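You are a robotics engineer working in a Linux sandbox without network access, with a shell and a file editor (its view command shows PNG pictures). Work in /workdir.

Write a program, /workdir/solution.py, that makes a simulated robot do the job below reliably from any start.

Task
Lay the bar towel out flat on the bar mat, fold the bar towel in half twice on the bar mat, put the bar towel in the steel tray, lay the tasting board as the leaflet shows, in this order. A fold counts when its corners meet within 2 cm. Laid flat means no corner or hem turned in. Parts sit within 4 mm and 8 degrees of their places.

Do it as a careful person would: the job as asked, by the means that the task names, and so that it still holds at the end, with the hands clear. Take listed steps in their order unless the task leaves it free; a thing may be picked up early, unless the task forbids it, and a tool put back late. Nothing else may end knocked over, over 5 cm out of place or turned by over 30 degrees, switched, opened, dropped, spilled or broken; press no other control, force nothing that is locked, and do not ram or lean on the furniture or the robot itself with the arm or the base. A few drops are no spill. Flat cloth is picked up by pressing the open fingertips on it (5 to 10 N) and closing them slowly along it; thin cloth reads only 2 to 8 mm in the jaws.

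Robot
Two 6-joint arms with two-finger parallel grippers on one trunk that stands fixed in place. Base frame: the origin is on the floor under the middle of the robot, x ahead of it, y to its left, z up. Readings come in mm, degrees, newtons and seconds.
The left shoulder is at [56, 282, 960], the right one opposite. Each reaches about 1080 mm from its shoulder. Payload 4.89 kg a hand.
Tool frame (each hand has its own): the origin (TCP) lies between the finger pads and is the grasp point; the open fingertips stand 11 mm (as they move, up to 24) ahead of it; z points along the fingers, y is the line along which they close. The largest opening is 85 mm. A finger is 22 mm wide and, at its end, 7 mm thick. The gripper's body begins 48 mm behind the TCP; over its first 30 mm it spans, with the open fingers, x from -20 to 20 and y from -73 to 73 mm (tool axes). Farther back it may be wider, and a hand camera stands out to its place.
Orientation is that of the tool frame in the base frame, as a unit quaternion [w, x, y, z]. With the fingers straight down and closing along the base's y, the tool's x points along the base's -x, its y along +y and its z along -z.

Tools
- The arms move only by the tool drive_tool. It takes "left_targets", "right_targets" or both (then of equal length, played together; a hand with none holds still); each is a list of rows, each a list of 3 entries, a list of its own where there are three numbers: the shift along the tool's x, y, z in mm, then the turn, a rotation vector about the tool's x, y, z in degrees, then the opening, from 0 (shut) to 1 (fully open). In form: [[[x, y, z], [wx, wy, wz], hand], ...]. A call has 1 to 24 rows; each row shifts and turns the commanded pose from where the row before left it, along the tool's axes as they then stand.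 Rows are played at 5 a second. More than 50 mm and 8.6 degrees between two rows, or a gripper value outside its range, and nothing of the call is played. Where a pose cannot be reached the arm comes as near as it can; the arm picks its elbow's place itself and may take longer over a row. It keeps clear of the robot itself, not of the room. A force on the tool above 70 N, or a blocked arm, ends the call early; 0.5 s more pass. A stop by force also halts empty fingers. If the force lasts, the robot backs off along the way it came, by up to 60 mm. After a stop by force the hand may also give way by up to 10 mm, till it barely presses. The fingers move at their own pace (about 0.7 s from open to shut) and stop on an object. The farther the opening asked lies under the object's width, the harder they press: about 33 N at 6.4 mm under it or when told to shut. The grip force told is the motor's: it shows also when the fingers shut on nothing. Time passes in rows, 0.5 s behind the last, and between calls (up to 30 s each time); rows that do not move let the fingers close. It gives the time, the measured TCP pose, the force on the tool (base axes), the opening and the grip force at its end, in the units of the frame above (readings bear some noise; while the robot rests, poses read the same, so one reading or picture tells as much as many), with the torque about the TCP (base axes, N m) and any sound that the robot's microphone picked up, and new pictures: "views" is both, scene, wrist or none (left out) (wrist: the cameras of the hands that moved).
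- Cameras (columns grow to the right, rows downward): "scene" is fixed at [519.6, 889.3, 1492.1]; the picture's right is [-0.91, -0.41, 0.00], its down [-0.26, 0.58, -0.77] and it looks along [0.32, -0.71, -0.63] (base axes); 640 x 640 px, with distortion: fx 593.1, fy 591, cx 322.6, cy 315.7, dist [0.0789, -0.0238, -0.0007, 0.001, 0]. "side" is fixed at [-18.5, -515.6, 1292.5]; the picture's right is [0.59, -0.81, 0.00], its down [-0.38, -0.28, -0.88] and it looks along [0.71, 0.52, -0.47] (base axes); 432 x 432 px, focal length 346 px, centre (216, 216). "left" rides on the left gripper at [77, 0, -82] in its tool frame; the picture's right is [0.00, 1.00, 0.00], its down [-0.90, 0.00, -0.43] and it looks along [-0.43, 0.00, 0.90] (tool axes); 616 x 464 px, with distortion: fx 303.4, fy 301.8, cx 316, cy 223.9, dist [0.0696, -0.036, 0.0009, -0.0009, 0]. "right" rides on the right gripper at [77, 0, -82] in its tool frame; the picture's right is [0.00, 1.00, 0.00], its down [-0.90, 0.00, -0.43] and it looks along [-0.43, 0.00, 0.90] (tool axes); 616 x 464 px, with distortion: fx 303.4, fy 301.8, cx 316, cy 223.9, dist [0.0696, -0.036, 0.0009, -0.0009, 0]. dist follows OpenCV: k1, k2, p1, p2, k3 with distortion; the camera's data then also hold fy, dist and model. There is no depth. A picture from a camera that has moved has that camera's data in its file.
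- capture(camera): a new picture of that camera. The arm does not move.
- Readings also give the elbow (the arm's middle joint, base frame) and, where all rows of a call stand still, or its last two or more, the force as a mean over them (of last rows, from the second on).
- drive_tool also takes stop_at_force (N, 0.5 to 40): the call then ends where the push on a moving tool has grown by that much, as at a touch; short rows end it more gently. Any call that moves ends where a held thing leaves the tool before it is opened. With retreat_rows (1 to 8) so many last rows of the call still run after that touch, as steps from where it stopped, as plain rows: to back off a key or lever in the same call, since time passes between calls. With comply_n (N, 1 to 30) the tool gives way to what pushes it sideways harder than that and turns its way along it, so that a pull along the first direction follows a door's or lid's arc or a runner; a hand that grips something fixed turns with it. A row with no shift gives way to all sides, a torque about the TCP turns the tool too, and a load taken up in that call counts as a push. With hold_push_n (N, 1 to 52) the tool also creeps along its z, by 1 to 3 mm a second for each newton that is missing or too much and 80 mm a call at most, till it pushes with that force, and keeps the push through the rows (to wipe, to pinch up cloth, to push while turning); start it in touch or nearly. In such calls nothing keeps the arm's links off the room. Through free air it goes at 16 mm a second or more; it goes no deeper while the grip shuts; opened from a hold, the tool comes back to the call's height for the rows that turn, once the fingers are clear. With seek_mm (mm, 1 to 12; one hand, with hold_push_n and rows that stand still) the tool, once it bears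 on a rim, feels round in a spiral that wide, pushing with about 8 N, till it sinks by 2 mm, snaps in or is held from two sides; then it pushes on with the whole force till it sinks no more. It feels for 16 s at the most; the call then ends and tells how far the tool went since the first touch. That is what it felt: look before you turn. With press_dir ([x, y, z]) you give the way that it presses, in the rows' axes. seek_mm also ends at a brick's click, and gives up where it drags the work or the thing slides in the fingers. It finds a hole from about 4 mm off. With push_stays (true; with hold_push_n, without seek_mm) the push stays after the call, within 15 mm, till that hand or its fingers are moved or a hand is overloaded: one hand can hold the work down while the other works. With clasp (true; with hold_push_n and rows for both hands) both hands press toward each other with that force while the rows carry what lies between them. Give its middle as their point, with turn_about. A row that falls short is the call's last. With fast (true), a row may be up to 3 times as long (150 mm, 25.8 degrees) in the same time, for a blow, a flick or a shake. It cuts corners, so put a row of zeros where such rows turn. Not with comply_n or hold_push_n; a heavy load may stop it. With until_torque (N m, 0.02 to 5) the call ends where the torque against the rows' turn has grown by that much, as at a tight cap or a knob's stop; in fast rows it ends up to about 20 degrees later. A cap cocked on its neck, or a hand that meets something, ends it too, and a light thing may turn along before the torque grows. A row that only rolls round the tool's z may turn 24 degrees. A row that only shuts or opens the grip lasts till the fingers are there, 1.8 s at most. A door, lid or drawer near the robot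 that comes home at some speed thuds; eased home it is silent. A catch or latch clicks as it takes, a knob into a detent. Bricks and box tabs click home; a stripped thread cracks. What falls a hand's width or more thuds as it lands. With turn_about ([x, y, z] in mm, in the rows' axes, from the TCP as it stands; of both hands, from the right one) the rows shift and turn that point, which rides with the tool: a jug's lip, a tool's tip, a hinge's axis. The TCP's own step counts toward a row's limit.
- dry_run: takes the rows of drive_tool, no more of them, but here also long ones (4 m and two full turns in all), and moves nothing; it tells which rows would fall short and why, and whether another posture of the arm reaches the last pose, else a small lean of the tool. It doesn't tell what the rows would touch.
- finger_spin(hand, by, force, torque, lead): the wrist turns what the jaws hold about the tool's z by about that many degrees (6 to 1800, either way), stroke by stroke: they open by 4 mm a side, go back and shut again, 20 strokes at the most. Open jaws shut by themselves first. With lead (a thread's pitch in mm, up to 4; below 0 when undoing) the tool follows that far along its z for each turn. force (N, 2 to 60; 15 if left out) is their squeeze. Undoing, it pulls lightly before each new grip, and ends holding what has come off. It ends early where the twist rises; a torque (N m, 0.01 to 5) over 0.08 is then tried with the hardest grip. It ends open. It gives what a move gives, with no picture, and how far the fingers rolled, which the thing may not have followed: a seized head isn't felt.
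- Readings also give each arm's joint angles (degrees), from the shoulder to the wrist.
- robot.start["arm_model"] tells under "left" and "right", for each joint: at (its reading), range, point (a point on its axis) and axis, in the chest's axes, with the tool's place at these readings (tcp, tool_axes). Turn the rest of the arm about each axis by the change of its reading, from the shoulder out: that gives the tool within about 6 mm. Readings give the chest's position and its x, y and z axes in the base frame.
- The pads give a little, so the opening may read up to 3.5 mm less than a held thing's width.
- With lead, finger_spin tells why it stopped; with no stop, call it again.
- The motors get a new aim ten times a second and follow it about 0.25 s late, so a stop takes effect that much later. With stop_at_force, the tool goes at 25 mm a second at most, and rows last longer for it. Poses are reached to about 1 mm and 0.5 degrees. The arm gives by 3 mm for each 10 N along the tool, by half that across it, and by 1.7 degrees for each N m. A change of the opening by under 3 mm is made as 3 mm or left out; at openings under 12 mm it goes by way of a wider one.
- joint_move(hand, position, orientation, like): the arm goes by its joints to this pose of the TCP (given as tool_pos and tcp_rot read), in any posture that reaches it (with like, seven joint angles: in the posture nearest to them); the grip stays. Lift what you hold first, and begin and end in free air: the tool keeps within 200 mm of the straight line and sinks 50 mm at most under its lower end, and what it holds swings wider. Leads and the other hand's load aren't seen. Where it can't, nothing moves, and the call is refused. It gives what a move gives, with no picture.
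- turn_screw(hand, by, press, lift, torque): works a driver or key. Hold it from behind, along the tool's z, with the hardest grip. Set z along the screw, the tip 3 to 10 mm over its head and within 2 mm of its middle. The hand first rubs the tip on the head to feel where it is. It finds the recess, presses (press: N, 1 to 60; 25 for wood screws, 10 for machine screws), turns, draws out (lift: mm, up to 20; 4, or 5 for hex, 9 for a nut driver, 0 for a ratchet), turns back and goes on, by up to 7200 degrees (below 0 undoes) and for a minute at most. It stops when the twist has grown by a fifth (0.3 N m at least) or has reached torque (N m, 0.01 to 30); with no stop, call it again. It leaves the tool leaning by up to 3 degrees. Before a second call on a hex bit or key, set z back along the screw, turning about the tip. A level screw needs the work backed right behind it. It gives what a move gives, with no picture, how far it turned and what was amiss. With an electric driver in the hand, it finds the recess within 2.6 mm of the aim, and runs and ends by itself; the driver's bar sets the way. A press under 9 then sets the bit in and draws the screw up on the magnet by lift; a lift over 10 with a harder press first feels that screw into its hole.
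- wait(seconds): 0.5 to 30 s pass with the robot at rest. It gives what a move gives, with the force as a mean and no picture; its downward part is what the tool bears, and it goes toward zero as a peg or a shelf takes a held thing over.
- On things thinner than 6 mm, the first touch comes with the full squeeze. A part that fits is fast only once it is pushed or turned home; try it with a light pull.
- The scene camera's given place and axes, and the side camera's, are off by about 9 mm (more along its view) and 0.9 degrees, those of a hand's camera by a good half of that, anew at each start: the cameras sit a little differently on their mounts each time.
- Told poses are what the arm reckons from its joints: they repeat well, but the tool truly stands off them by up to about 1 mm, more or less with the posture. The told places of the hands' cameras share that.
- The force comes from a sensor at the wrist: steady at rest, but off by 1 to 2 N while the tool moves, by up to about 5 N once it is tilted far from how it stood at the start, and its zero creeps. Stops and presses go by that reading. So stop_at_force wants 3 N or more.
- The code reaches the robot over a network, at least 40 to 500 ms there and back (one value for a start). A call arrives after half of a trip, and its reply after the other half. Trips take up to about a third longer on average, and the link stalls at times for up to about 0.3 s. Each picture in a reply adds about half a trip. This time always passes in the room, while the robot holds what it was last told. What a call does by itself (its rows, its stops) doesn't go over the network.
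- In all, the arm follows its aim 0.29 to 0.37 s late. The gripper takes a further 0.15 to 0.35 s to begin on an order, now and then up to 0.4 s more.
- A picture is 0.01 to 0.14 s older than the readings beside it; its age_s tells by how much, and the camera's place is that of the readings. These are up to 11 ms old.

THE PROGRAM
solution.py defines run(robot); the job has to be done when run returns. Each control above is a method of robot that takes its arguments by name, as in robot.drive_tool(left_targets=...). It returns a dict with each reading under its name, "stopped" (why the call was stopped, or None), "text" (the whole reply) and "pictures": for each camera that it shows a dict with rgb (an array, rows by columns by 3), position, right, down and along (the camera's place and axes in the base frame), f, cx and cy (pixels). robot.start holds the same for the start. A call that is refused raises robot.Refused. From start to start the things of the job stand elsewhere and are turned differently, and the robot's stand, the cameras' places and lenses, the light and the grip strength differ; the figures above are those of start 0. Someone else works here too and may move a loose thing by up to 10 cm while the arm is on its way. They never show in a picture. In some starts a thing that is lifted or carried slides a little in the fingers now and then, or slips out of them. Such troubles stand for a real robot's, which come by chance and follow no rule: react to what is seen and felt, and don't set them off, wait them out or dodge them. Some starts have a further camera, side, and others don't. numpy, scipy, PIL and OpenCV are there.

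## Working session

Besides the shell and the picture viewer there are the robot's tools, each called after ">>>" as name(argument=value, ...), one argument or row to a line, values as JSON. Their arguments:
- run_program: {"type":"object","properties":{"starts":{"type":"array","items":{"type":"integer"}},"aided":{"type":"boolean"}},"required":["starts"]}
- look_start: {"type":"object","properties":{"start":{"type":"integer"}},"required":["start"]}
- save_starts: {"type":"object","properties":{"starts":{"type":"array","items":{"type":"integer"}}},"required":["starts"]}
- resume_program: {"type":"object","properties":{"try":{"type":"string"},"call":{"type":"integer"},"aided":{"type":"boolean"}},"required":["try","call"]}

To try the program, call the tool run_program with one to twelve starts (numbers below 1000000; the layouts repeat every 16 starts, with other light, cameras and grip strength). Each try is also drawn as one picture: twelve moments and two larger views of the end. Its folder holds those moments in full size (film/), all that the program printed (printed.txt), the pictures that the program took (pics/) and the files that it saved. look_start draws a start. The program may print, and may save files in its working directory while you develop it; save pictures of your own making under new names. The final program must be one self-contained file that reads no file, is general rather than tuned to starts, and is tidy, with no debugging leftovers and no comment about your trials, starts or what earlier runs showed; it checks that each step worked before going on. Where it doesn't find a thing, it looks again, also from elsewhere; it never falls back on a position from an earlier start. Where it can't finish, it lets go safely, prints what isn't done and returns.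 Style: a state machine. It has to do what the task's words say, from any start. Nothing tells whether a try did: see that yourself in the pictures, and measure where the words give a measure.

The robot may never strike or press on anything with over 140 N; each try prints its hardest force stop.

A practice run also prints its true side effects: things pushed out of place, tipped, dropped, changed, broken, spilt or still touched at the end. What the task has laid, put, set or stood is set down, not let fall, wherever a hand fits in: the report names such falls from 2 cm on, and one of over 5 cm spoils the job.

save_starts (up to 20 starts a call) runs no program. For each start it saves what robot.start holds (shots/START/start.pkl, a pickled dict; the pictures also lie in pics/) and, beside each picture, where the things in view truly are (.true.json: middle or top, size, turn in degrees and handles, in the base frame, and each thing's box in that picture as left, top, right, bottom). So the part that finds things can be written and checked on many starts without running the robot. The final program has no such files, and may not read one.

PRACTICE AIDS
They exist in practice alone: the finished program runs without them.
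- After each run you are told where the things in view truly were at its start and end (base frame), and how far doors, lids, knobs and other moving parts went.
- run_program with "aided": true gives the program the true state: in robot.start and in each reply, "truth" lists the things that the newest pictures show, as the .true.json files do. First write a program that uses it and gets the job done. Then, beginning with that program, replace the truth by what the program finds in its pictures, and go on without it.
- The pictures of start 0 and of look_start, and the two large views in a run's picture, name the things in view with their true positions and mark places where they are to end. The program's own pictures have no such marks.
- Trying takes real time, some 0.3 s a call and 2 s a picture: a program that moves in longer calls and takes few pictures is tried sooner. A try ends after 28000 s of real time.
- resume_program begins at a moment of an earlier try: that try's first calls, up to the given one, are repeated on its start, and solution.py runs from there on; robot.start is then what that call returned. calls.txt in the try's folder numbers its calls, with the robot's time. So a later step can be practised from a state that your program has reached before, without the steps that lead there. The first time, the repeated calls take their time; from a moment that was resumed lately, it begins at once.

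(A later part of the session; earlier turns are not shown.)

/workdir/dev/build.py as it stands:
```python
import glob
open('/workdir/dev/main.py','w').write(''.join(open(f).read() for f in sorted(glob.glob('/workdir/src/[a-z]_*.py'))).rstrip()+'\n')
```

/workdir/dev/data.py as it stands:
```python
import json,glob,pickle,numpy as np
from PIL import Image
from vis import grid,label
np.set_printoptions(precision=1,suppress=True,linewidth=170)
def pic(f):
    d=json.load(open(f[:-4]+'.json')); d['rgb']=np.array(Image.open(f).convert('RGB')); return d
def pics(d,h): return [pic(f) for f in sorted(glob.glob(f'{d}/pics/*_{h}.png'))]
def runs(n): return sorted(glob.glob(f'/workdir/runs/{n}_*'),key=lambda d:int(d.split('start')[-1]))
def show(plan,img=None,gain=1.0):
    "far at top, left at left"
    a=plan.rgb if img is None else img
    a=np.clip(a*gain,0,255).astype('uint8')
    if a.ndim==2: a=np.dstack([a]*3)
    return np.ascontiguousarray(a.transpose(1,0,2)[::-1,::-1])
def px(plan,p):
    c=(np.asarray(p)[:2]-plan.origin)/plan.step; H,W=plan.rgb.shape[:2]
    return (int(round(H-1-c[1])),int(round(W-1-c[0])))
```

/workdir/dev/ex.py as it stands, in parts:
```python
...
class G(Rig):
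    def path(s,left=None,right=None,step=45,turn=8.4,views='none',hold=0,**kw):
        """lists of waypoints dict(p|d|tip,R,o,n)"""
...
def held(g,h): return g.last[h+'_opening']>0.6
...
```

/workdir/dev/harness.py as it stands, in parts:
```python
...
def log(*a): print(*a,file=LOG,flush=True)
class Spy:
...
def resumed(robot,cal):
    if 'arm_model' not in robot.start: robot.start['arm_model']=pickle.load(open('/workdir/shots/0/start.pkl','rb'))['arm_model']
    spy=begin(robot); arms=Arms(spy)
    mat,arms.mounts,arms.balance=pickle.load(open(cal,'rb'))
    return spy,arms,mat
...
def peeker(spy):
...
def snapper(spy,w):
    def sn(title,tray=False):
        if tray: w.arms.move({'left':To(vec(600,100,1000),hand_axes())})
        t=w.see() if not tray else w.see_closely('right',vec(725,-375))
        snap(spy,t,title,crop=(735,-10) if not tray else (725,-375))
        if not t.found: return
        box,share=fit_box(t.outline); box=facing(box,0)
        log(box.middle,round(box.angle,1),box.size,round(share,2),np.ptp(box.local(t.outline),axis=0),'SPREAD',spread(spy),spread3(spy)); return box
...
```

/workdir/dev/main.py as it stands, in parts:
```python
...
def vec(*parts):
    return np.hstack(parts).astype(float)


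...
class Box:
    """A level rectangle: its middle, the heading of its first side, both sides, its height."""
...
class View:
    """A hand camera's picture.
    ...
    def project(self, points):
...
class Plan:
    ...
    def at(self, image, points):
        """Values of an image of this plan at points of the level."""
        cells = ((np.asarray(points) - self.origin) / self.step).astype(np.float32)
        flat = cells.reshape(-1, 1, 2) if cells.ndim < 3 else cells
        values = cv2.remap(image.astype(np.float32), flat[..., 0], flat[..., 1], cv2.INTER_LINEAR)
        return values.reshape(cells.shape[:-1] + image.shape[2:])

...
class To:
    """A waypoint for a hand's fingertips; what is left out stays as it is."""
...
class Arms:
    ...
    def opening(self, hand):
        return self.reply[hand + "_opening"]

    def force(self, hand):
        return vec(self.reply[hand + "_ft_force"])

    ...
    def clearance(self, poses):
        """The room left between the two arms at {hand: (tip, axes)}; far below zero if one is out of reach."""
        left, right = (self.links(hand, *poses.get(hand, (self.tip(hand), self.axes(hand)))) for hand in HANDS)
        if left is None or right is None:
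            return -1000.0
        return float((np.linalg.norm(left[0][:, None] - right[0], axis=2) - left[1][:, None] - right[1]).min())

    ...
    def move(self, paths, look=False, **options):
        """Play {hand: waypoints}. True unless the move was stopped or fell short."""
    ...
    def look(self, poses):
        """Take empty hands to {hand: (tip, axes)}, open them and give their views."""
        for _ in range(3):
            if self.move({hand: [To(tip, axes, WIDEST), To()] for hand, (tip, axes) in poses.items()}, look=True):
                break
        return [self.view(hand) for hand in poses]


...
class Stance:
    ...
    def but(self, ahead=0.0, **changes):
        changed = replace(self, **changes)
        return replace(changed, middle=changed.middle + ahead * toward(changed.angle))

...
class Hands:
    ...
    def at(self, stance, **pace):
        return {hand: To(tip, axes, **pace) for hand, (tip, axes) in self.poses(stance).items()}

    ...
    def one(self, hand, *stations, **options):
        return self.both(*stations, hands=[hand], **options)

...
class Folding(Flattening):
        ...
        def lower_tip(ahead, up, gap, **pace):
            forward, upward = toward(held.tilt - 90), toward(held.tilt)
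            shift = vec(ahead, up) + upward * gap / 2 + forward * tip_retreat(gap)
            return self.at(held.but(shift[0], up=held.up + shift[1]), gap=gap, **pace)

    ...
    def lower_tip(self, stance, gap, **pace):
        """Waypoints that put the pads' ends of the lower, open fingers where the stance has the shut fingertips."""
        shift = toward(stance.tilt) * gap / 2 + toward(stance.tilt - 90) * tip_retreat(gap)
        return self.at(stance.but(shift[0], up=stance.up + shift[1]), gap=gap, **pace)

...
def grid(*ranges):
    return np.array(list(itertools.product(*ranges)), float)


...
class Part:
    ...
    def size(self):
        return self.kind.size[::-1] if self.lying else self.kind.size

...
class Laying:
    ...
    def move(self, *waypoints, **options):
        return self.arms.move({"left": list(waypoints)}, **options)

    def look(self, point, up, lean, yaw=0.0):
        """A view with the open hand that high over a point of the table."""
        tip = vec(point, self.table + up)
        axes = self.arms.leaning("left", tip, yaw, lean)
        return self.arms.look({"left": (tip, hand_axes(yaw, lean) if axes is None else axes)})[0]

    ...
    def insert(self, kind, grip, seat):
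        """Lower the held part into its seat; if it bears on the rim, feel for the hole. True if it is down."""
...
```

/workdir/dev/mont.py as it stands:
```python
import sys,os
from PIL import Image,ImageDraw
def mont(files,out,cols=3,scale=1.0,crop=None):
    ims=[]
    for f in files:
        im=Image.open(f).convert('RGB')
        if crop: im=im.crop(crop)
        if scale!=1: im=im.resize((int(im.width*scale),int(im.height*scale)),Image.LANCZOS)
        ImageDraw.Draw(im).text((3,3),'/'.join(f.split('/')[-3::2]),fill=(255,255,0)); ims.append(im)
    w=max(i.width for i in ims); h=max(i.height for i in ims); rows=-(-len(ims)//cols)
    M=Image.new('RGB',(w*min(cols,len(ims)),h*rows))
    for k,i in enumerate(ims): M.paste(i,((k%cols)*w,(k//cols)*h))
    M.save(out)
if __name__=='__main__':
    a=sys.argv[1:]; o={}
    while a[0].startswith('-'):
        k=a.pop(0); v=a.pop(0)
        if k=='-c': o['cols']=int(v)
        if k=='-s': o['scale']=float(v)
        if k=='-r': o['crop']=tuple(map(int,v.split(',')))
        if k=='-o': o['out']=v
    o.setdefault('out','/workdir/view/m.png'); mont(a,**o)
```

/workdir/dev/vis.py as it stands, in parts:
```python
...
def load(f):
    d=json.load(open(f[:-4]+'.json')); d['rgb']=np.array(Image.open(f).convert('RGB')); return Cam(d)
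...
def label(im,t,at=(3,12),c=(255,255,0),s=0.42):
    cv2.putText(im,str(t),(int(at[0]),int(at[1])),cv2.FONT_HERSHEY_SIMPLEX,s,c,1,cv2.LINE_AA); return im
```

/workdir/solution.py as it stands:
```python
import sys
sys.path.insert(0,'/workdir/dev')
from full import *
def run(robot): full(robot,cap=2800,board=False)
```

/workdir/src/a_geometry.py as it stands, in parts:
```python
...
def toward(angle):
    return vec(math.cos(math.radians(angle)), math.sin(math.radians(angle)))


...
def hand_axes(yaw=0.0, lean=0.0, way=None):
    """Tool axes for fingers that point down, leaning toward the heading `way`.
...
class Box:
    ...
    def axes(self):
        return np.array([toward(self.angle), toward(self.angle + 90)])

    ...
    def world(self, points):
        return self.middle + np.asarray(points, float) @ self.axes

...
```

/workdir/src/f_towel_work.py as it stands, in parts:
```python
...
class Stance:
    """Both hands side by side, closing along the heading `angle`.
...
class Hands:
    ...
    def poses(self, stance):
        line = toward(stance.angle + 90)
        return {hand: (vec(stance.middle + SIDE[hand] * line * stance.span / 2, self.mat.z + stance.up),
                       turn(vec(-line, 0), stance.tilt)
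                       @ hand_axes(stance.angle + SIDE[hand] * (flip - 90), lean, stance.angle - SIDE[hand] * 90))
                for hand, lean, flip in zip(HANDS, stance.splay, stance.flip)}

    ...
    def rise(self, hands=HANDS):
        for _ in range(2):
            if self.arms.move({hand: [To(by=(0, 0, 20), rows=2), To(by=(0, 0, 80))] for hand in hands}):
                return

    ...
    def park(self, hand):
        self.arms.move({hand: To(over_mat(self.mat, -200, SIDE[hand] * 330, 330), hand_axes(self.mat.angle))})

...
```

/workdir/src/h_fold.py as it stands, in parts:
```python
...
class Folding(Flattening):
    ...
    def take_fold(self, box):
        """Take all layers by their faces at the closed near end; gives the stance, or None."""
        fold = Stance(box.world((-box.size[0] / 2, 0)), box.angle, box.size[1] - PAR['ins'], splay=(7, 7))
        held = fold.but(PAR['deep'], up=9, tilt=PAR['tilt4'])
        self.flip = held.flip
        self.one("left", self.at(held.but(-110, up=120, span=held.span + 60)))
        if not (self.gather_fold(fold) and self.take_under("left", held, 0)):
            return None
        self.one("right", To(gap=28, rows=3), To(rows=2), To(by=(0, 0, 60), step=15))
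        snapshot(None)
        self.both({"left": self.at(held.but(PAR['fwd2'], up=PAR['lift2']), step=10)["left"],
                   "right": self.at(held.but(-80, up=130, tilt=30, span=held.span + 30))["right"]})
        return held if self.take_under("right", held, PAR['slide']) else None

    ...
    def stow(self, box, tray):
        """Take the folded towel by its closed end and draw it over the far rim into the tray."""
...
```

```bash
cd /workdir; for d in runs/03[5-9]_* runs/04[0-2]_*; do echo "## $d"; grep -v -E "^(import|sys.path|from|def run)|resumed\(|table_edge|peeker" $d/solution.py | cut -c1-200 | head -12; grep -E "SPREAD|VARIANT" $d/log.txt | cut -c1-150; done 2>/dev/null | head -120; ls runs | sed 's/_.*//' | uniq | tr '\n' ' '
```

```text
## runs/035_start88
    def peek(t):
        ims=[]
        for h in HANDS:
            im=Image.fromarray(np.clip(spy.capture(camera=h)['pictures'][h]['rgb']*1.3,0,255).astype(np.uint8)).crop((116,160,516,460))
            ims.append(np.array(im.rotate(90 if h=='left' else -90,expand=True)))
        Image.fromarray(np.hstack(ims)).save(f'peek{spy.n:03d}.png')
        log('peek',spy.towel())
    main.snapshot=peek
    def sn(title,tray=False):
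        t=w.see() if not tray else w.see_closely('right',vec(725,-375))
        snap(spy,t,title,crop=(735,-10) if not tray else (725,-375))
        if not t.found: return
[758. -29.] 0.1 [257. 338.] 0.99 [260. 340.] SPREAD 420 420
[699. -21.] 0.3 [246. 169.] 0.98 [251. 171.] SPREAD 251 251
[762. -21.] 0.0 [131. 169.] 1.0 [133. 170.] SPREAD 5 15
[ 731. -367.] 7.2 [138. 164.] 0.71 [146. 168.] SPREAD 60 60
## runs/036_start88
    box=sn('fold2')
    for k in range(2):
        st=Stance(box.world((-box.size[0]/2+38,0)),box.angle,box.size[1]-50,up=14,splay=(4,4))
        w.stroke(st,st.but(-50),force=(3,8)[k])
        box=sn('dragged')
[762. -21.] -0.1 [131. 168.] 1.0 [134. 171.] SPREAD 5 15
[761. -21.] -0.6 [130. 168.] 1.0 [134. 170.] SPREAD 8 16
[730. -20.] 0.4 [132. 167.] 1.0 [134. 169.] SPREAD 23 28
## runs/037_start88
    box=sn('fold2')
    for k in range(3):
        st=Stance(box.world((-box.size[0]/2+38,0)),box.angle,box.size[1]-50,up=6,splay=(4,4))
        f=(20,10,5)[k]
        w.both(w.at(st.but(up=60),gap=0),To(),w.at(st,step=15))
        w.both(To(rows=8),hold_push_n=f)
        if k==0: peek()
        w.both(To(),To(by=(-35,0,0),step=6),To(),hold_push_n=f)
        w.rise()
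        box=sn(f'dragged {f}')
[762. -21.] -0.1 [131. 168.] 1.0 [134. 170.] SPREAD 5 15
[748. -21.] -2.3 [140. 167.] 0.89 [143. 171.] SPREAD 33 36
[739. -20.] 0.3 [145. 165.] 0.79 [152. 167.] SPREAD 58 60
[727. -19.] -2.0 [157. 166.] 0.72 [170. 170.] SPREAD 91 92
## runs/038_start88
    PAR.update(D=32)
    box=sn('fold2')
    log(w.stow(box,Box(vec(725,-375),0,vec(184,234),744))); sn('tray',True)
[762. -21.] -0.1 [131. 168.] 1.0 [134. 170.] SPREAD 5 15
[ 694. -284.] 6.5 [107. 148.] 0.51 [161. 174.] SPREAD 108 108
## runs/039_start88
    PAR.update(D=52)
    box=sn('fold2')
    log(w.stow(box,Box(vec(725,-375),0,vec(184,234),744))); sn('tray',True)
[762. -21.] -0.1 [131. 168.] 1.0 [134. 170.] SPREAD 5 15
[ 746. -375.] -6.8 [126. 168.] 0.86 [132. 171.] SPREAD 26 30
## runs/040_start88
    PAR.update(D=28,deep=30,tilt4=58,slide=50,fwd=5,lift=55,tilt5=35)
    box=sn('fold2')
    log(w.stow(box,Box(vec(725,-375),0,vec(184,234),744))); sn('tray',True)
[762. -21.] -0.1 [131. 168.] 1.0 [134. 170.] SPREAD 5 15
[ 798. -361.] -12.0 [135. 185.] 0.5 [164. 199.] SPREAD 124 126
## runs/041_start88
    PAR.update(D=28,deep=30,tilt4=58,slide=35,fwd=10,lift=48,tilt5=35)
    box=sn('fold2')
    log(w.stow(box,Box(vec(725,-375),0,vec(184,234),744))); sn('tray',True)
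[762. -21.] -0.1 [131. 168.] 1.0 [134. 170.] SPREAD 5 15
[ 712. -375.] 6.6 [130. 171.] 0.82 [137. 179.] SPREAD 20 25
## runs/042_start88
    PAR.update(D=24,deep=30,tilt4=58,slide=30,fwd=8,lift=36,tilt5=38,mid=24,sp=10,fwd2=12,lift2=48)
    box=sn('fold2')
    log(w.stow(box,Box(vec(725,-375),0,vec(184,234),744))); sn('tray',True)
[762. -21.] -0.1 [131. 168.] 1.0 [134. 170.] SPREAD 5 15
[ 725. -374.] 1.5 [135. 165.] 0.92 [141. 170.] SPREAD 15 20
002 003 004 005 006 007 008 009 010 011 012 013 014 015 016 017 018 019 020 021 022 023 024 025 026 027 028 029 030 031 032 033 034 035 036 037 038 039 040 041 042 043 044 045 
```

```bash
cd /workdir; python3 - <<'E'
import sys; sys.path.insert(0,'dev')
from bdata import *
ims=[]
for s in (122,124,126,125,127,121):
    d=f'runs/045_start{s}'; mat,mo,bal=pickle.load(open(d+'/cal.pkl','rb'))
    fs=sorted(glob.glob(d+'/pics/*_right.png'))[-2:]
    v=View(pic(fs[0]),mo['right'],bal['right']); u=v.project(vec(720,-375,750)).astype(int)
    im=np.clip(v.rgb,0,255).astype('uint8')[max(u[1]-85,0):u[1]+85,u[0]-105:u[0]+105]
    ims.append(label(cv2.resize(im[::-1,::-1].copy(),(630,510),interpolation=cv2.INTER_CUBIC),str(s),(3,15)))
grid(ims,3)
E
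grep -A16 -m1 "STATE STOW" runs/045_start124/log.txt | cut -c1-130
```

```text
STATE STOW t262 #81 real581
268s #84 tray [723.8, -374.0, 739.1, -0.7] 81 o 84.7 85.1
286s #88 grip 6.1 o 84.7 3.0
288s #89 grip 22.0 o 84.7 1.9
   at 91 (827 63 747) (820 61 747) (822 63 745) (807 63 751) open 0.23 top 800
298s #93 grip 21.7 o 4.6 1.9
   at 94 (824 65 748) (818 62 747) (820 64 745) (798 67 751) open 0.25 top 785
   at 96 (822 67 746) (816 64 747) (817 66 745) (797 69 759) open 0.24 top 817
313s #98 grip 22.5 o 4.6 4.9
   at 98 (822 67 746) (816 64 747) (818 66 745) (797 69 759) open 0.24 top 817
   at 100 (783 -291 747) (777 -294 747) (779 -292 745) (757 -291 751) open 0.22 top 792
338s #105 NEAT? [ 717. -376.] 1.9 [127. 161.] 97 [133. 165.] [3. 5. 2. 2.] o 25.8 85.1
== 8 STOW t338 #105 real811 (784 -292 748) (778 -295 747) (780 -293 745) (760 -291 750) open 0.26 top 766
SPREAD 24 24
STATE LEAFLET t338 #105 real811
END 340.0 813
```

View /workdir/view/m.png

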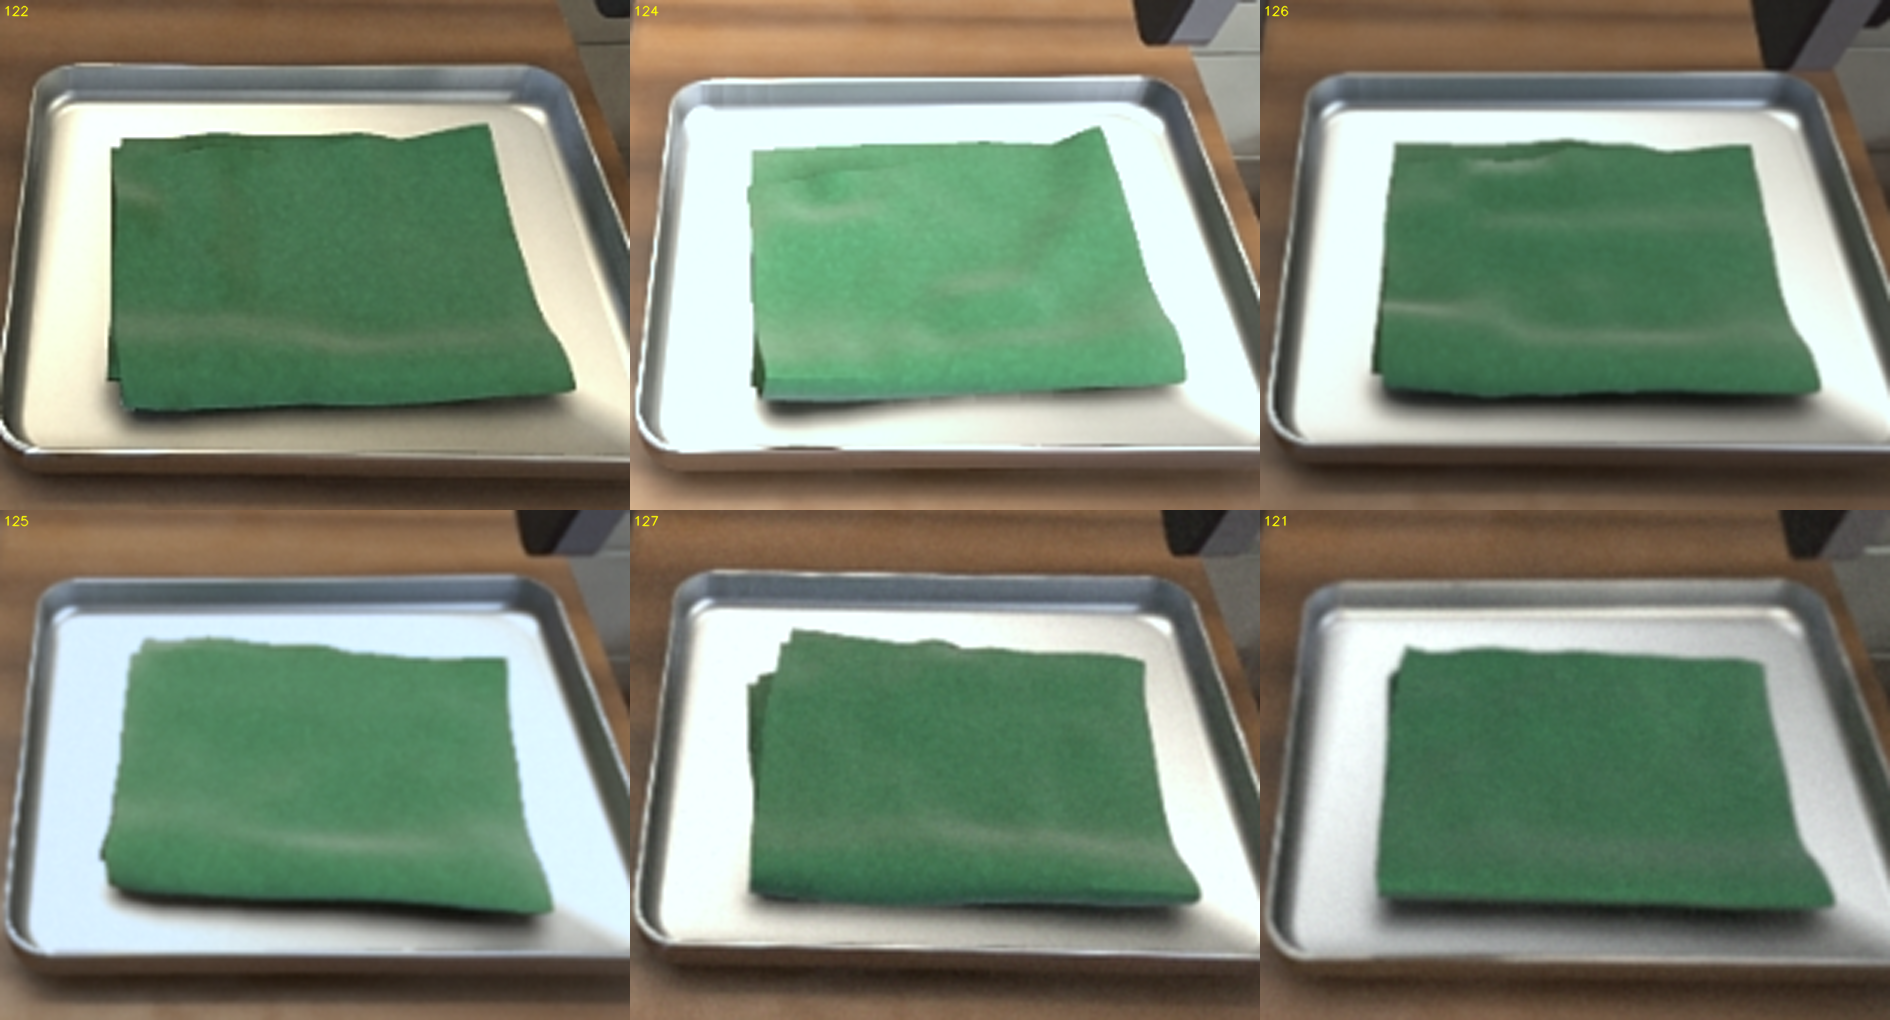

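```bash
cd /workdir; cat >> dev/harness.py <<'E'
def rel(spy,order=None):
    c=np.array(spy.truth['bar towel']['own_corners'])
    if not hasattr(spy,'order'): spy.order=np.argsort(c[:,2])
    c=c[spy.order]; return f"{c[0][:2]} "+' '.join('%d,%d'%tuple(x) for x in (c[1:]-c[0])[:,:2])+f" top {spy.truth['bar towel']['top_z']:.0f}"
def side_look(spy,w,point,hand='left',yaw=-90,up=14,back=95,lean=40):
    "a low view of a point"
    tip=vec(point[:2]-back*toward(yaw),w.mat.z+up)
    w.arms.move({hand:To(tip+(0,0,120),hand_axes(yaw,lean),85)})
    v=w.arms.look({hand:(tip,hand_axes(yaw,lean))})[0]; u=v.project(vec(point[:2],w.mat.z+8)).astype(int)
    Image.fromarray(np.clip(v.rgb*1.3,0,255).astype(np.uint8)).crop((u[0]-150,u[1]-100,u[0]+150,u[1]+100)).rotate(180).resize((600,400),Image.BICUBIC).save(f'peek{spy.n:03d}.png')
    w.arms.move({hand:To(by=(0,0,120))})
E
cat > solution.py <<'E'
import sys
sys.path.insert(0,'/workdir/dev')
from harness import *
def run(robot):
    spy,arms,mat=resumed(robot,'/workdir/runs/045_start124/cal.pkl')
    w=Folding(arms,mat); w.table_edge=-210.
    peek=main.snapshot=peeker(spy); sn=snapper(spy,w)
    box=sn('fold2'); log(rel(spy))
    w.park('right')
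    side_look(spy,w,box.world((-box.size[0]/2+25,box.size[1]/2)),lean=45,up=12,back=40)
    fold=Stance(box.world((-box.size[0]/2,0)),box.angle,box.size[1]-44,splay=(7,7))
    for tilt,pin in ((58,55),(45,45)):
        p=fold.but(pin,span=40,splay=(0,16))
        w.one('left',w.at(fold.but(-110,up=120,tilt=tilt,span=fold.span+60)))
        w.one('right',w.at(p.but(up=60),gap=0),To(),w.at(p.but(up=10),step=15))
        w.one('right',To(rows=5),hold_push_n=4,push_stays=True); log('pinned',arms.tip('right'),rel(spy))
        lo=fold.but(-14,up=7*math.sin(math.radians(tilt))+1.5,tilt=tilt)
        w.one('left',w.lower_tip(lo.but(-10,up=50),80),w.lower_tip(lo.but(up=lo.up+3),80,step=15),To())
        down=(-arms.axes('left')[2]).tolist()
        w.one('left',To(rows=5),hold_push_n=2,press_dir=down); log('on mat',arms.tip('left'),arms.force('left'),w.lower_tip(lo,80)['left'].tip)
        for k in range(3):
            w.one('left',To(by=((20,9,9)[k],0,0),step=4),hold_push_n=2,press_dir=down); log('slid',arms.tip('left'),arms.force('left'),rel(spy)); peek()
        w.one('left',To(by=(-40,0,0),step=10),To(by=(0,0,80)))
        w.rise(['right']); log('after',rel(spy))
E
```

```text
(no output)
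```

>>> resume_program(
  try="045_start124",
  call=81,
  aided=true,
)

```text
start 124: the program crashed; ended at 263 s after 1 calls; force stops 0; side effects: none; picture: runs/046_start124/film.png
truly, at the start (base frame, mm): bar towel middle [945.0, -341.0, 761.0], its own corners [[885.0, -362.0, 741.0], [950.0, -431.0, 759.0], [985.0, -422.0, 744.0], [872.0, -274.0, 741.0]], 20% lying open; bar mat top [800.0, -10.0, 744.0], turned -90.0 degrees; towel tray top [725.0, -375.0, 744.0], turned -90.0 degrees; yellow taster glass middle [892.0, 340.0, 776.0], turned -98.0 degrees; yellow name block middle [812.0, 401.0, 756.0], turned -74.0 degrees; red taster glass middle [899.0, 512.0, 776.0], turned -95.0 degrees; red name block middle [799.0, 268.0, 756.0], turned -97.0 degrees; black taster glass middle [901.0, 228.0, 776.0], turned -100.0 degrees; black name block middle [821.0, 512.0, 756.0], turned -83.0 degrees; blue taster glass middle [916.0, 428.0, 776.0], turned -101.0 degrees; blue name block middle [801.0, 337.0, 756.0], turned -89.0 degrees; steel tray middle [725.0, -375.0, 751.0], turned -90.0 degrees; tasting board middle [705.0, 370.0, 755.0], turned -90.0 degrees
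truly, at the end (base frame, mm): bar towel middle [764.0, -15.0, 749.0], its own corners [[827.0, 63.0, 747.0], [821.0, 61.0, 747.0], [823.0, 63.0, 745.0], [825.0, 61.0, 753.0]], 27% lying open; bar mat top [800.0, -10.0, 744.0], turned -90.0 degrees; towel tray top [725.0, -375.0, 744.0], turned -90.0 degrees; yellow taster glass middle [892.0, 340.0, 776.0], turned -98.0 degrees; yellow name block middle [812.0, 401.0, 756.0], turned -74.0 degrees; red taster glass middle [899.0, 512.0, 776.0], turned -95.0 degrees; red name block middle [799.0, 268.0, 756.0], turned -97.0 degrees; black taster glass middle [901.0, 228.0, 776.0], turned -100.0 degrees; black name block middle [821.0, 512.0, 756.0], turned -83.0 degrees; blue taster glass middle [916.0, 428.0, 776.0], turned -101.0 degrees; blue name block middle [801.0, 337.0, 756.0], turned -89.0 degrees
Traceback (most recent call last):
  File "solution.py", line 8, in run
    box=sn('fold2'); log(rel(spy))
                         ~~~^^^^^
  File "/workdir/dev/harness.py", line 93, in rel
    c=c[spy.order]; return f"{c[0][:2]} "+' '.join('%d,%d'%tuple(x) for x in (c[1:]-c[0])[:,:2])+f" top {spy.truth['bar towel']['top_z']:.0f}"
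      ~^^^^^^^^^^^
IndexError: only integers, slices (`:`), ellipsis (`...`), numpy.newaxis (`None`) and integer or boolean arrays are valid indices
```

```bash
cd /workdir; d=$(ls -d runs/*/ | tail -1); grep -v ^peek $d/log.txt | cut -c1-170; python3 dev/mont.py -c 3 -s 1 $(ls $d/peek*)
```

```text
== 0 fold2 t263 #1 real641 (827 63 747) (821 61 747) (823 63 745) (825 61 753) open 0.27 top 765
[764. -18.] -1.6 [128. 167.] 1.0 [131. 169.] SPREAD 6 8
ls: cannot access 'runs/046_start124//peek*': No such file or directory
Traceback (most recent call last):
  File "/workdir/dev/mont.py", line 16, in <module>
    while a[0].startswith('-'):
          ~^^^
IndexError: list index out of range
```

View /workdir/view/m.png

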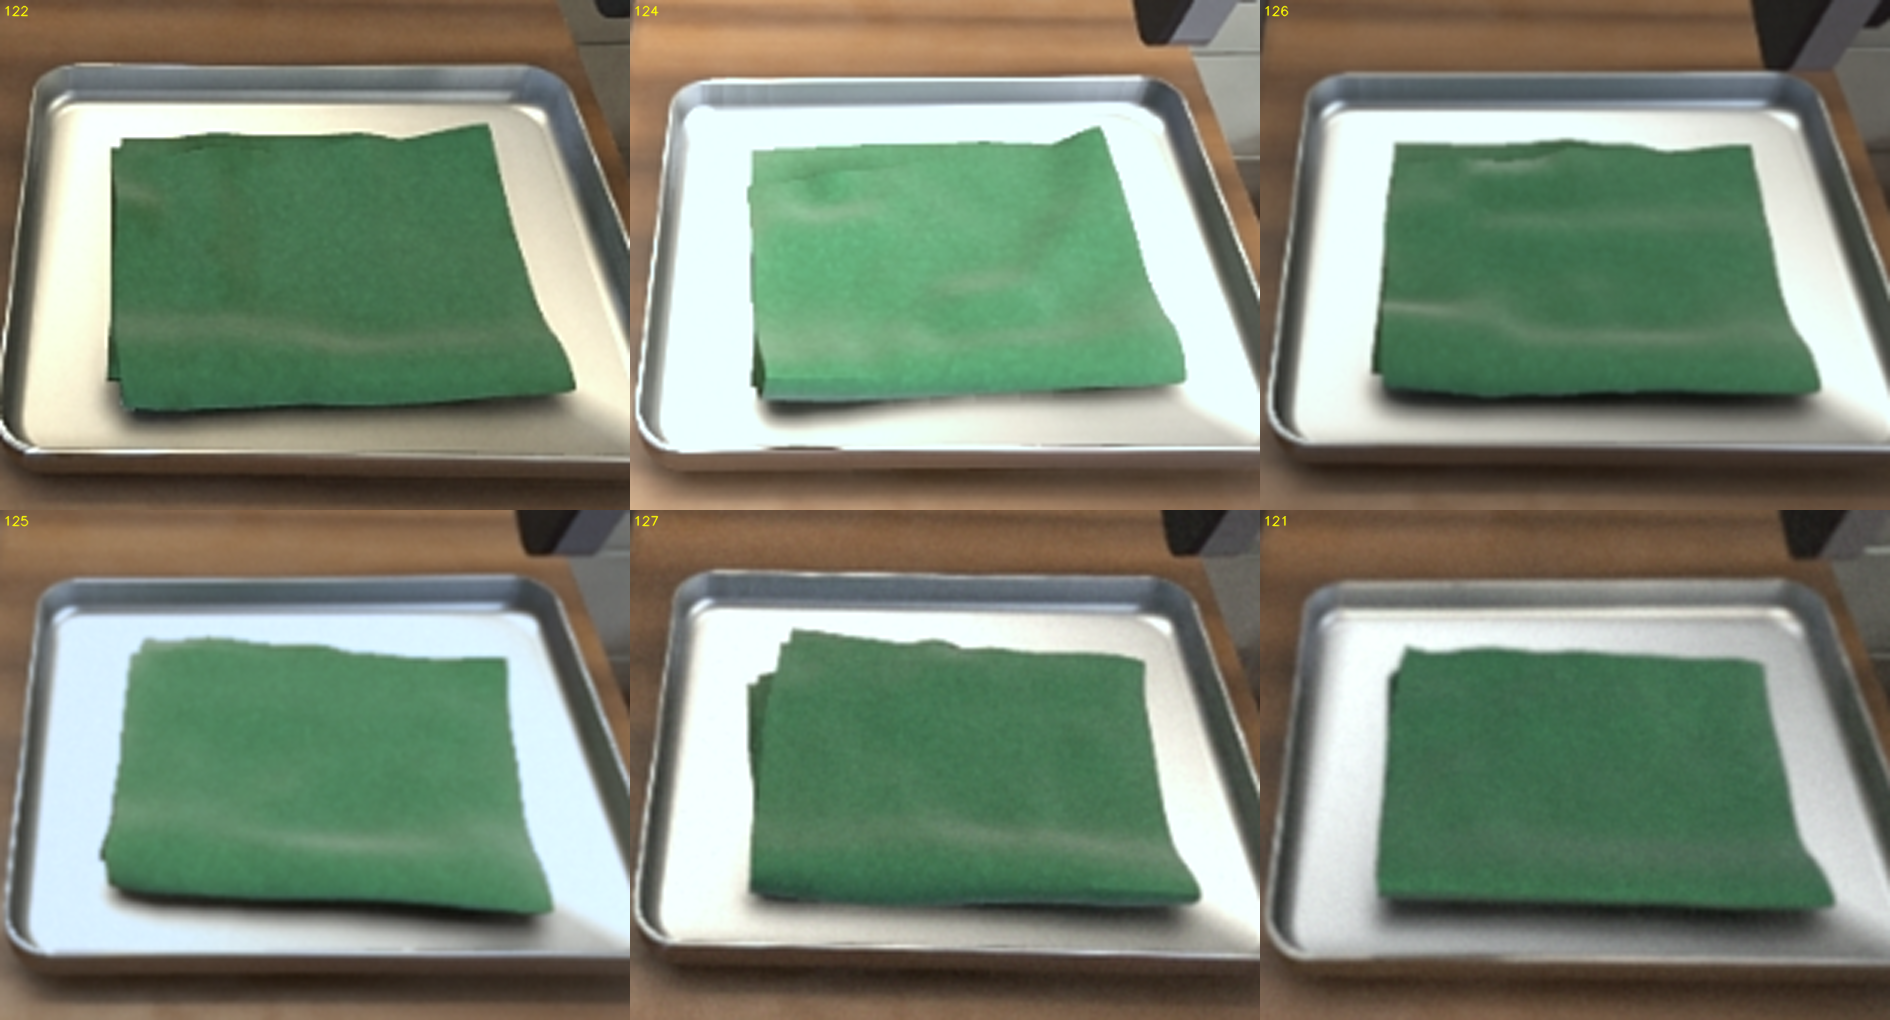

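```bash
cd /workdir; sed -i "s/if not hasattr(spy,'order')/if 'order' not in vars(spy)/" dev/harness.py; sed -i "s/lean=45,up=12,back=40/lean=35,up=22,back=20/" solution.py; cat > dev/see.sh <<'E'
cd /workdir; d=$(ls -d runs/*/ | tail -1); grep -v ^peek $d/log.txt | sed -E 's/; the commanded.*//' | cut -c1-170; [ -n "$1" ] && cat $d/spy.txt | cut -c1-130; ls $d/peek* >/dev/null 2>&1 && python3 dev/mont.py -c 3 -s 1 $(ls $d/peek* $d/top0[1-9].png 2>/dev/null); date
E
```

```text
(no output)
```

>>> resume_program(
  try="045_start124",
  call=81,
  aided=true,
)

```text
start 124: the program ran to its end; ended at 312 s after 37 calls; force stops 0; side effects: none; picture: runs/047_start124/film.png
truly, at the start (base frame, mm): bar towel middle [945.0, -341.0, 761.0], its own corners [[885.0, -362.0, 741.0], [950.0, -431.0, 759.0], [985.0, -422.0, 744.0], [872.0, -274.0, 741.0]], 20% lying open; bar mat top [800.0, -10.0, 744.0], turned -90.0 degrees; towel tray top [725.0, -375.0, 744.0], turned -90.0 degrees; yellow taster glass middle [892.0, 340.0, 776.0], turned -98.0 degrees; yellow name block middle [812.0, 401.0, 756.0], turned -74.0 degrees; red taster glass middle [899.0, 512.0, 776.0], turned -95.0 degrees; red name block middle [799.0, 268.0, 756.0], turned -97.0 degrees; black taster glass middle [901.0, 228.0, 776.0], turned -100.0 degrees; black name block middle [821.0, 512.0, 756.0], turned -83.0 degrees; blue taster glass middle [916.0, 428.0, 776.0], turned -101.0 degrees; blue name block middle [801.0, 337.0, 756.0], turned -89.0 degrees; steel tray middle [725.0, -375.0, 751.0], turned -90.0 degrees; tasting board middle [705.0, 370.0, 755.0], turned -90.0 degrees
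truly, at the end (base frame, mm): bar towel middle [765.0, -15.0, 749.0], its own corners [[828.0, 63.0, 747.0], [821.0, 60.0, 747.0], [823.0, 63.0, 745.0], [826.0, 61.0, 751.0]], 26% lying open; bar mat top [800.0, -10.0, 744.0], turned -90.0 degrees; towel tray top [725.0, -375.0, 744.0], turned -90.0 degrees; yellow taster glass middle [892.0, 340.0, 776.0], turned -98.0 degrees; yellow name block middle [812.0, 401.0, 756.0], turned -74.0 degrees; red taster glass middle [899.0, 512.0, 776.0], turned -95.0 degrees; red name block middle [799.0, 268.0, 756.0], turned -97.0 degrees; black taster glass middle [901.0, 228.0, 776.0], turned -100.0 degrees; black name block middle [821.0, 512.0, 756.0], turned -83.0 degrees; blue taster glass middle [916.0, 428.0, 776.0], turned -101.0 degrees; blue name block middle [801.0, 337.0, 756.0], turned -89.0 degrees; tasting board middle [705.0, 370.0, 755.0], turned -90.0 degrees; steel tray middle [725.0, -375.0, 751.0], turned -90.0 degrees; wheat beer can middle [1145.0, -100.0, 797.0], turned -105.0 degrees; wheat beer can middle [1145.0, -182.0, 797.0], turned -88.0 degrees
```

```bash
cd /workdir; bash dev/see.sh
```

```text
== 0 fold2 t263 #1 real7 (827 63 747) (821 61 747) (823 63 745) (825 61 753) open 0.27 top 765
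[763. -18.] -1.6 [128. 167.] 1.0 [130. 169.] SPREAD 6 8
[823.  63.] 4,0 -2,-2 2,-2 top 765
pinned [753. -35. 750.] [823.  63.] 4,0 -2,-2 2,-2 top 765
on mat [717.  46. 778.] [-2.  0.  2.] [718.  45. 778.]
slid [736.  46. 777.] [-5.  0.  2.] [823.  63.] 4,0 -2,-2 3,-2 top 767
slid [746.  46. 778.] [-4. -1.  1.] [823.  63.] 4,0 -2,-2 2,-2 top 774
slid [754.  46. 778.] [-5. -0.  2.] [823.  63.] 5,0 -2,-3 3,-2 top 780
after [823.  63.] 5,0 -2,-3 3,-2 top 769
pinned [744. -36. 750.] [823.  63.] 5,0 -2,-3 3,-2 top 769
on mat [723.  45. 769.] [-2.  0.  1.] [723.  45. 770.]
slid [743.  45. 768.] [-6. -0.  3.] [823.  63.] 5,0 -2,-3 3,-2 top 769
slid [752.  45. 769.] [-5. -0.  2.] [823.  63.] 5,0 -2,-3 3,-2 top 773
slid [760.  45. 769.] [-5. -0.  3.] [823.  63.] 5,0 -2,-3 3,-2 top 779
after [823.  63.] 5,0 -2,-3 3,-2 top 770
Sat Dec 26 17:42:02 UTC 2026
```

View /workdir/view/m.png

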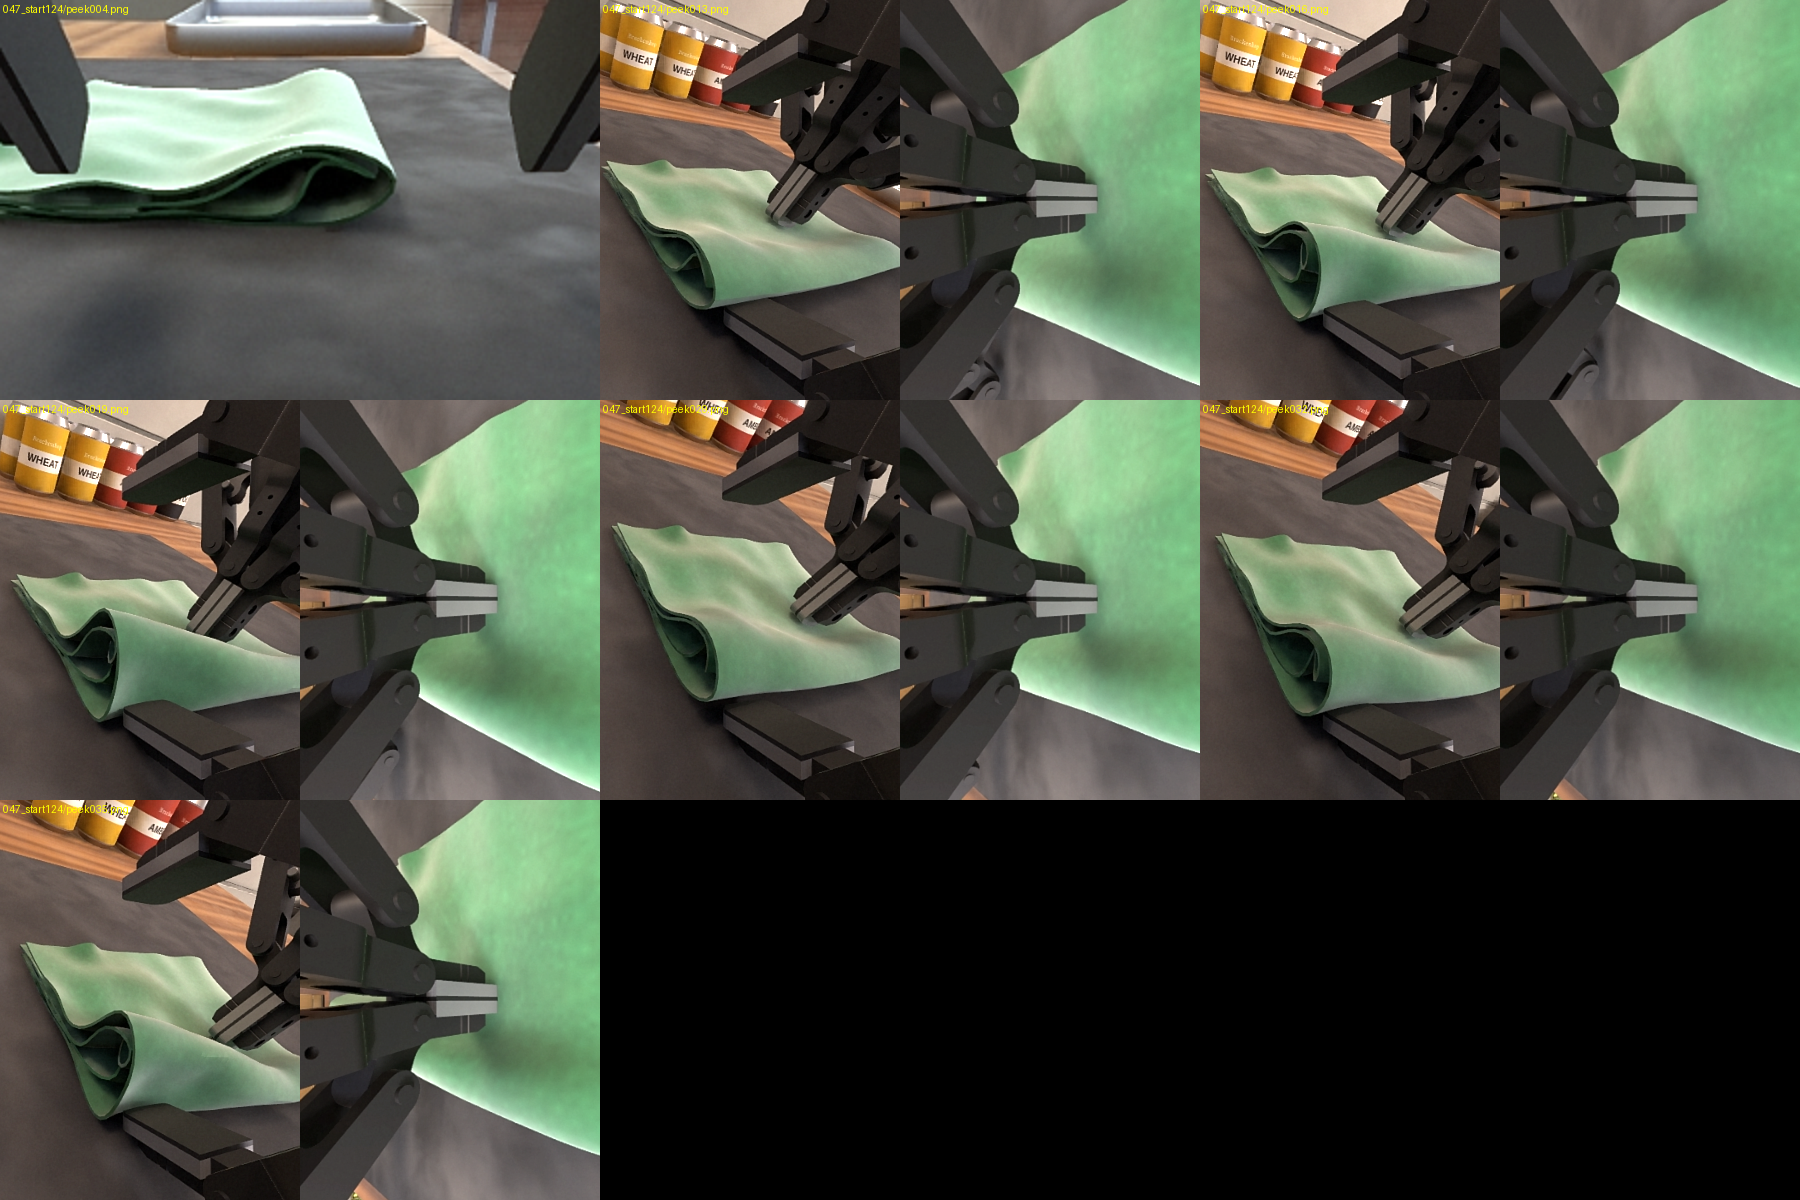

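```bash
cd /workdir; cat > solution.py <<'E'
import sys
sys.path.insert(0,'/workdir/dev')
from harness import *
def run(robot):
    spy,arms,mat=resumed(robot,'/workdir/runs/045_start124/cal.pkl')
    w=Folding(arms,mat); w.table_edge=-210.
    pk=peeker(spy); sn=snapper(spy,w)
    def peek(t=None): pk(); log('  ',spy.n,rel(spy),arms.opening('left'),arms.opening('right'))
    main.snapshot=peek
    box=sn('fold2'); log(rel(spy))
    def gather(fold):
        lo=fold.but(-14,up=7.5,tilt=58,span=30,splay=(0,14))
        log('clear',arms.clearance({'right':w.poses(lo.but(40,up=60))['right'],'left':w.poses(fold.but(40,up=40,tilt=58))['left']}))
        w.one('right',w.lower_tip(lo.but(-10,up=60),80),w.lower_tip(lo.but(up=13),80,step=15),To())
        down=(-arms.axes('right')[2]).tolist()
        w.one('right',To(rows=5),To(by=(24,0,0),step=4),hold_push_n=2,press_dir=down); peek()
        w.one('right',To(by=(6,0,8),step=4),To(by=(6,0,12),step=6),To(by=(5,0,14),step=6)); peek()
        return True
    w.gather_fold=gather
    log(w.stow(box,Box(vec(725,-375),0,vec(184,234),744))); sn('tray',True); log(rel(spy))
E
python3 - <<'E'
p='/workdir/src/h_fold.py'; s=open(p).read()
s=s.replace('''        self.one("right", To(gap=28, rows=3), To(rows=2), To(by=(0, 0, 60), step=15))
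''','''        self.one("right", To(by=vec(-50 * toward(held.angle), 0), step=12))
''')
open(p,'w').write(s)
E
python3 dev/build.py
```

```text
(no output)
```

>>> resume_program(
  try="045_start124",
  call=81,
  aided=true,
)

```text
start 124: the program ran to its end; ended at 340 s after 39 calls; force stops 0; side effects: none; picture: runs/048_start124/film.png
truly, at the start (base frame, mm): bar towel middle [945.0, -341.0, 761.0], its own corners [[885.0, -362.0, 741.0], [950.0, -431.0, 759.0], [985.0, -422.0, 744.0], [872.0, -274.0, 741.0]], 20% lying open; bar mat top [800.0, -10.0, 744.0], turned -90.0 degrees; towel tray top [725.0, -375.0, 744.0], turned -90.0 degrees; yellow taster glass middle [892.0, 340.0, 776.0], turned -98.0 degrees; yellow name block middle [812.0, 401.0, 756.0], turned -74.0 degrees; red taster glass middle [899.0, 512.0, 776.0], turned -95.0 degrees; red name block middle [799.0, 268.0, 756.0], turned -97.0 degrees; black taster glass middle [901.0, 228.0, 776.0], turned -100.0 degrees; black name block middle [821.0, 512.0, 756.0], turned -83.0 degrees; blue taster glass middle [916.0, 428.0, 776.0], turned -101.0 degrees; blue name block middle [801.0, 337.0, 756.0], turned -89.0 degrees; steel tray middle [725.0, -375.0, 751.0], turned -90.0 degrees; tasting board middle [705.0, 370.0, 755.0], turned -90.0 degrees
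truly, at the end (base frame, mm): bar towel middle [726.0, -375.0, 748.0], its own corners [[798.0, -302.0, 747.0], [796.0, -307.0, 746.0], [795.0, -304.0, 745.0], [786.0, -298.0, 751.0]], 26% lying open; bar mat top [800.0, -10.0, 744.0], turned -90.0 degrees; towel tray top [721.0, -374.0, 744.0], turned -89.0 degrees; yellow taster glass middle [892.0, 340.0, 776.0], turned -98.0 degrees; yellow name block middle [812.0, 401.0, 756.0], turned -74.0 degrees; red taster glass middle [899.0, 512.0, 776.0], turned -95.0 degrees; red name block middle [799.0, 268.0, 756.0], turned -97.0 degrees; black taster glass middle [901.0, 228.0, 776.0], turned -100.0 degrees; black name block middle [821.0, 512.0, 756.0], turned -83.0 degrees; blue taster glass middle [916.0, 428.0, 776.0], turned -101.0 degrees; blue name block middle [801.0, 337.0, 756.0], turned -89.0 degrees; steel tray middle [721.0, -374.0, 751.0], turned -89.0 degrees; tasting board middle [705.0, 370.0, 755.0], turned -90.0 degrees
```

```bash
cd /workdir; bash dev/see.sh
```

```text
== 0 fold2 t263 #1 real7 (827 63 747) (821 61 747) (823 63 745) (825 61 753) open 0.27 top 765
[763. -18.] -1.6 [128. 167.] 1.0 [130. 169.] SPREAD 6 8
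[823.  63.] 4,0 -2,-2 2,-2 top 765
clear 19.991660784529728
   6 [823.  63.] 5,0 -2,-2 3,-2 top 769 84.7 79.4
   9 [823.  63.] 5,0 -2,-2 4,-2 top 789 84.7 79.0
   12 [823.  63.] 5,0 -2,-2 4,-3 top 784 80.2 79.0
286s #14 grip 17.7 o 12.5 79.0
288s #15 grip 16.9 o 12.5 79.0
290s #16 grip 17.3 o 12.5 79.0
   20 [823.  63.] 5,0 -2,-3 4,-3 top 772 12.5 79.0
   24 [823.  63.] 7,0 -1,-3 2,-1 top 805 12.5 79.0
306s #26 grip 17.7 o 12.5 4.9
308s #27 grip 22.1 o 12.5 4.6
   29 [823.  63.] 7,0 -1,-3 1,-1 top 805 12.5 4.6
   33 [ 800. -307.] 3,2 1,-3 -9,6 top 782 12.5 4.6
True
== 1 tray t340 #39 real237 (798 -302 747) (796 -307 746) (795 -304 745) (786 -298 751) open 0.26 top 759
[ 728. -377.] -5.2 [131. 167.] 0.99 [134. 170.] SPREAD 13 14
[ 795. -304.] 3,2 1,-3 -9,6 top 759
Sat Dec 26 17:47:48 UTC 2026
```

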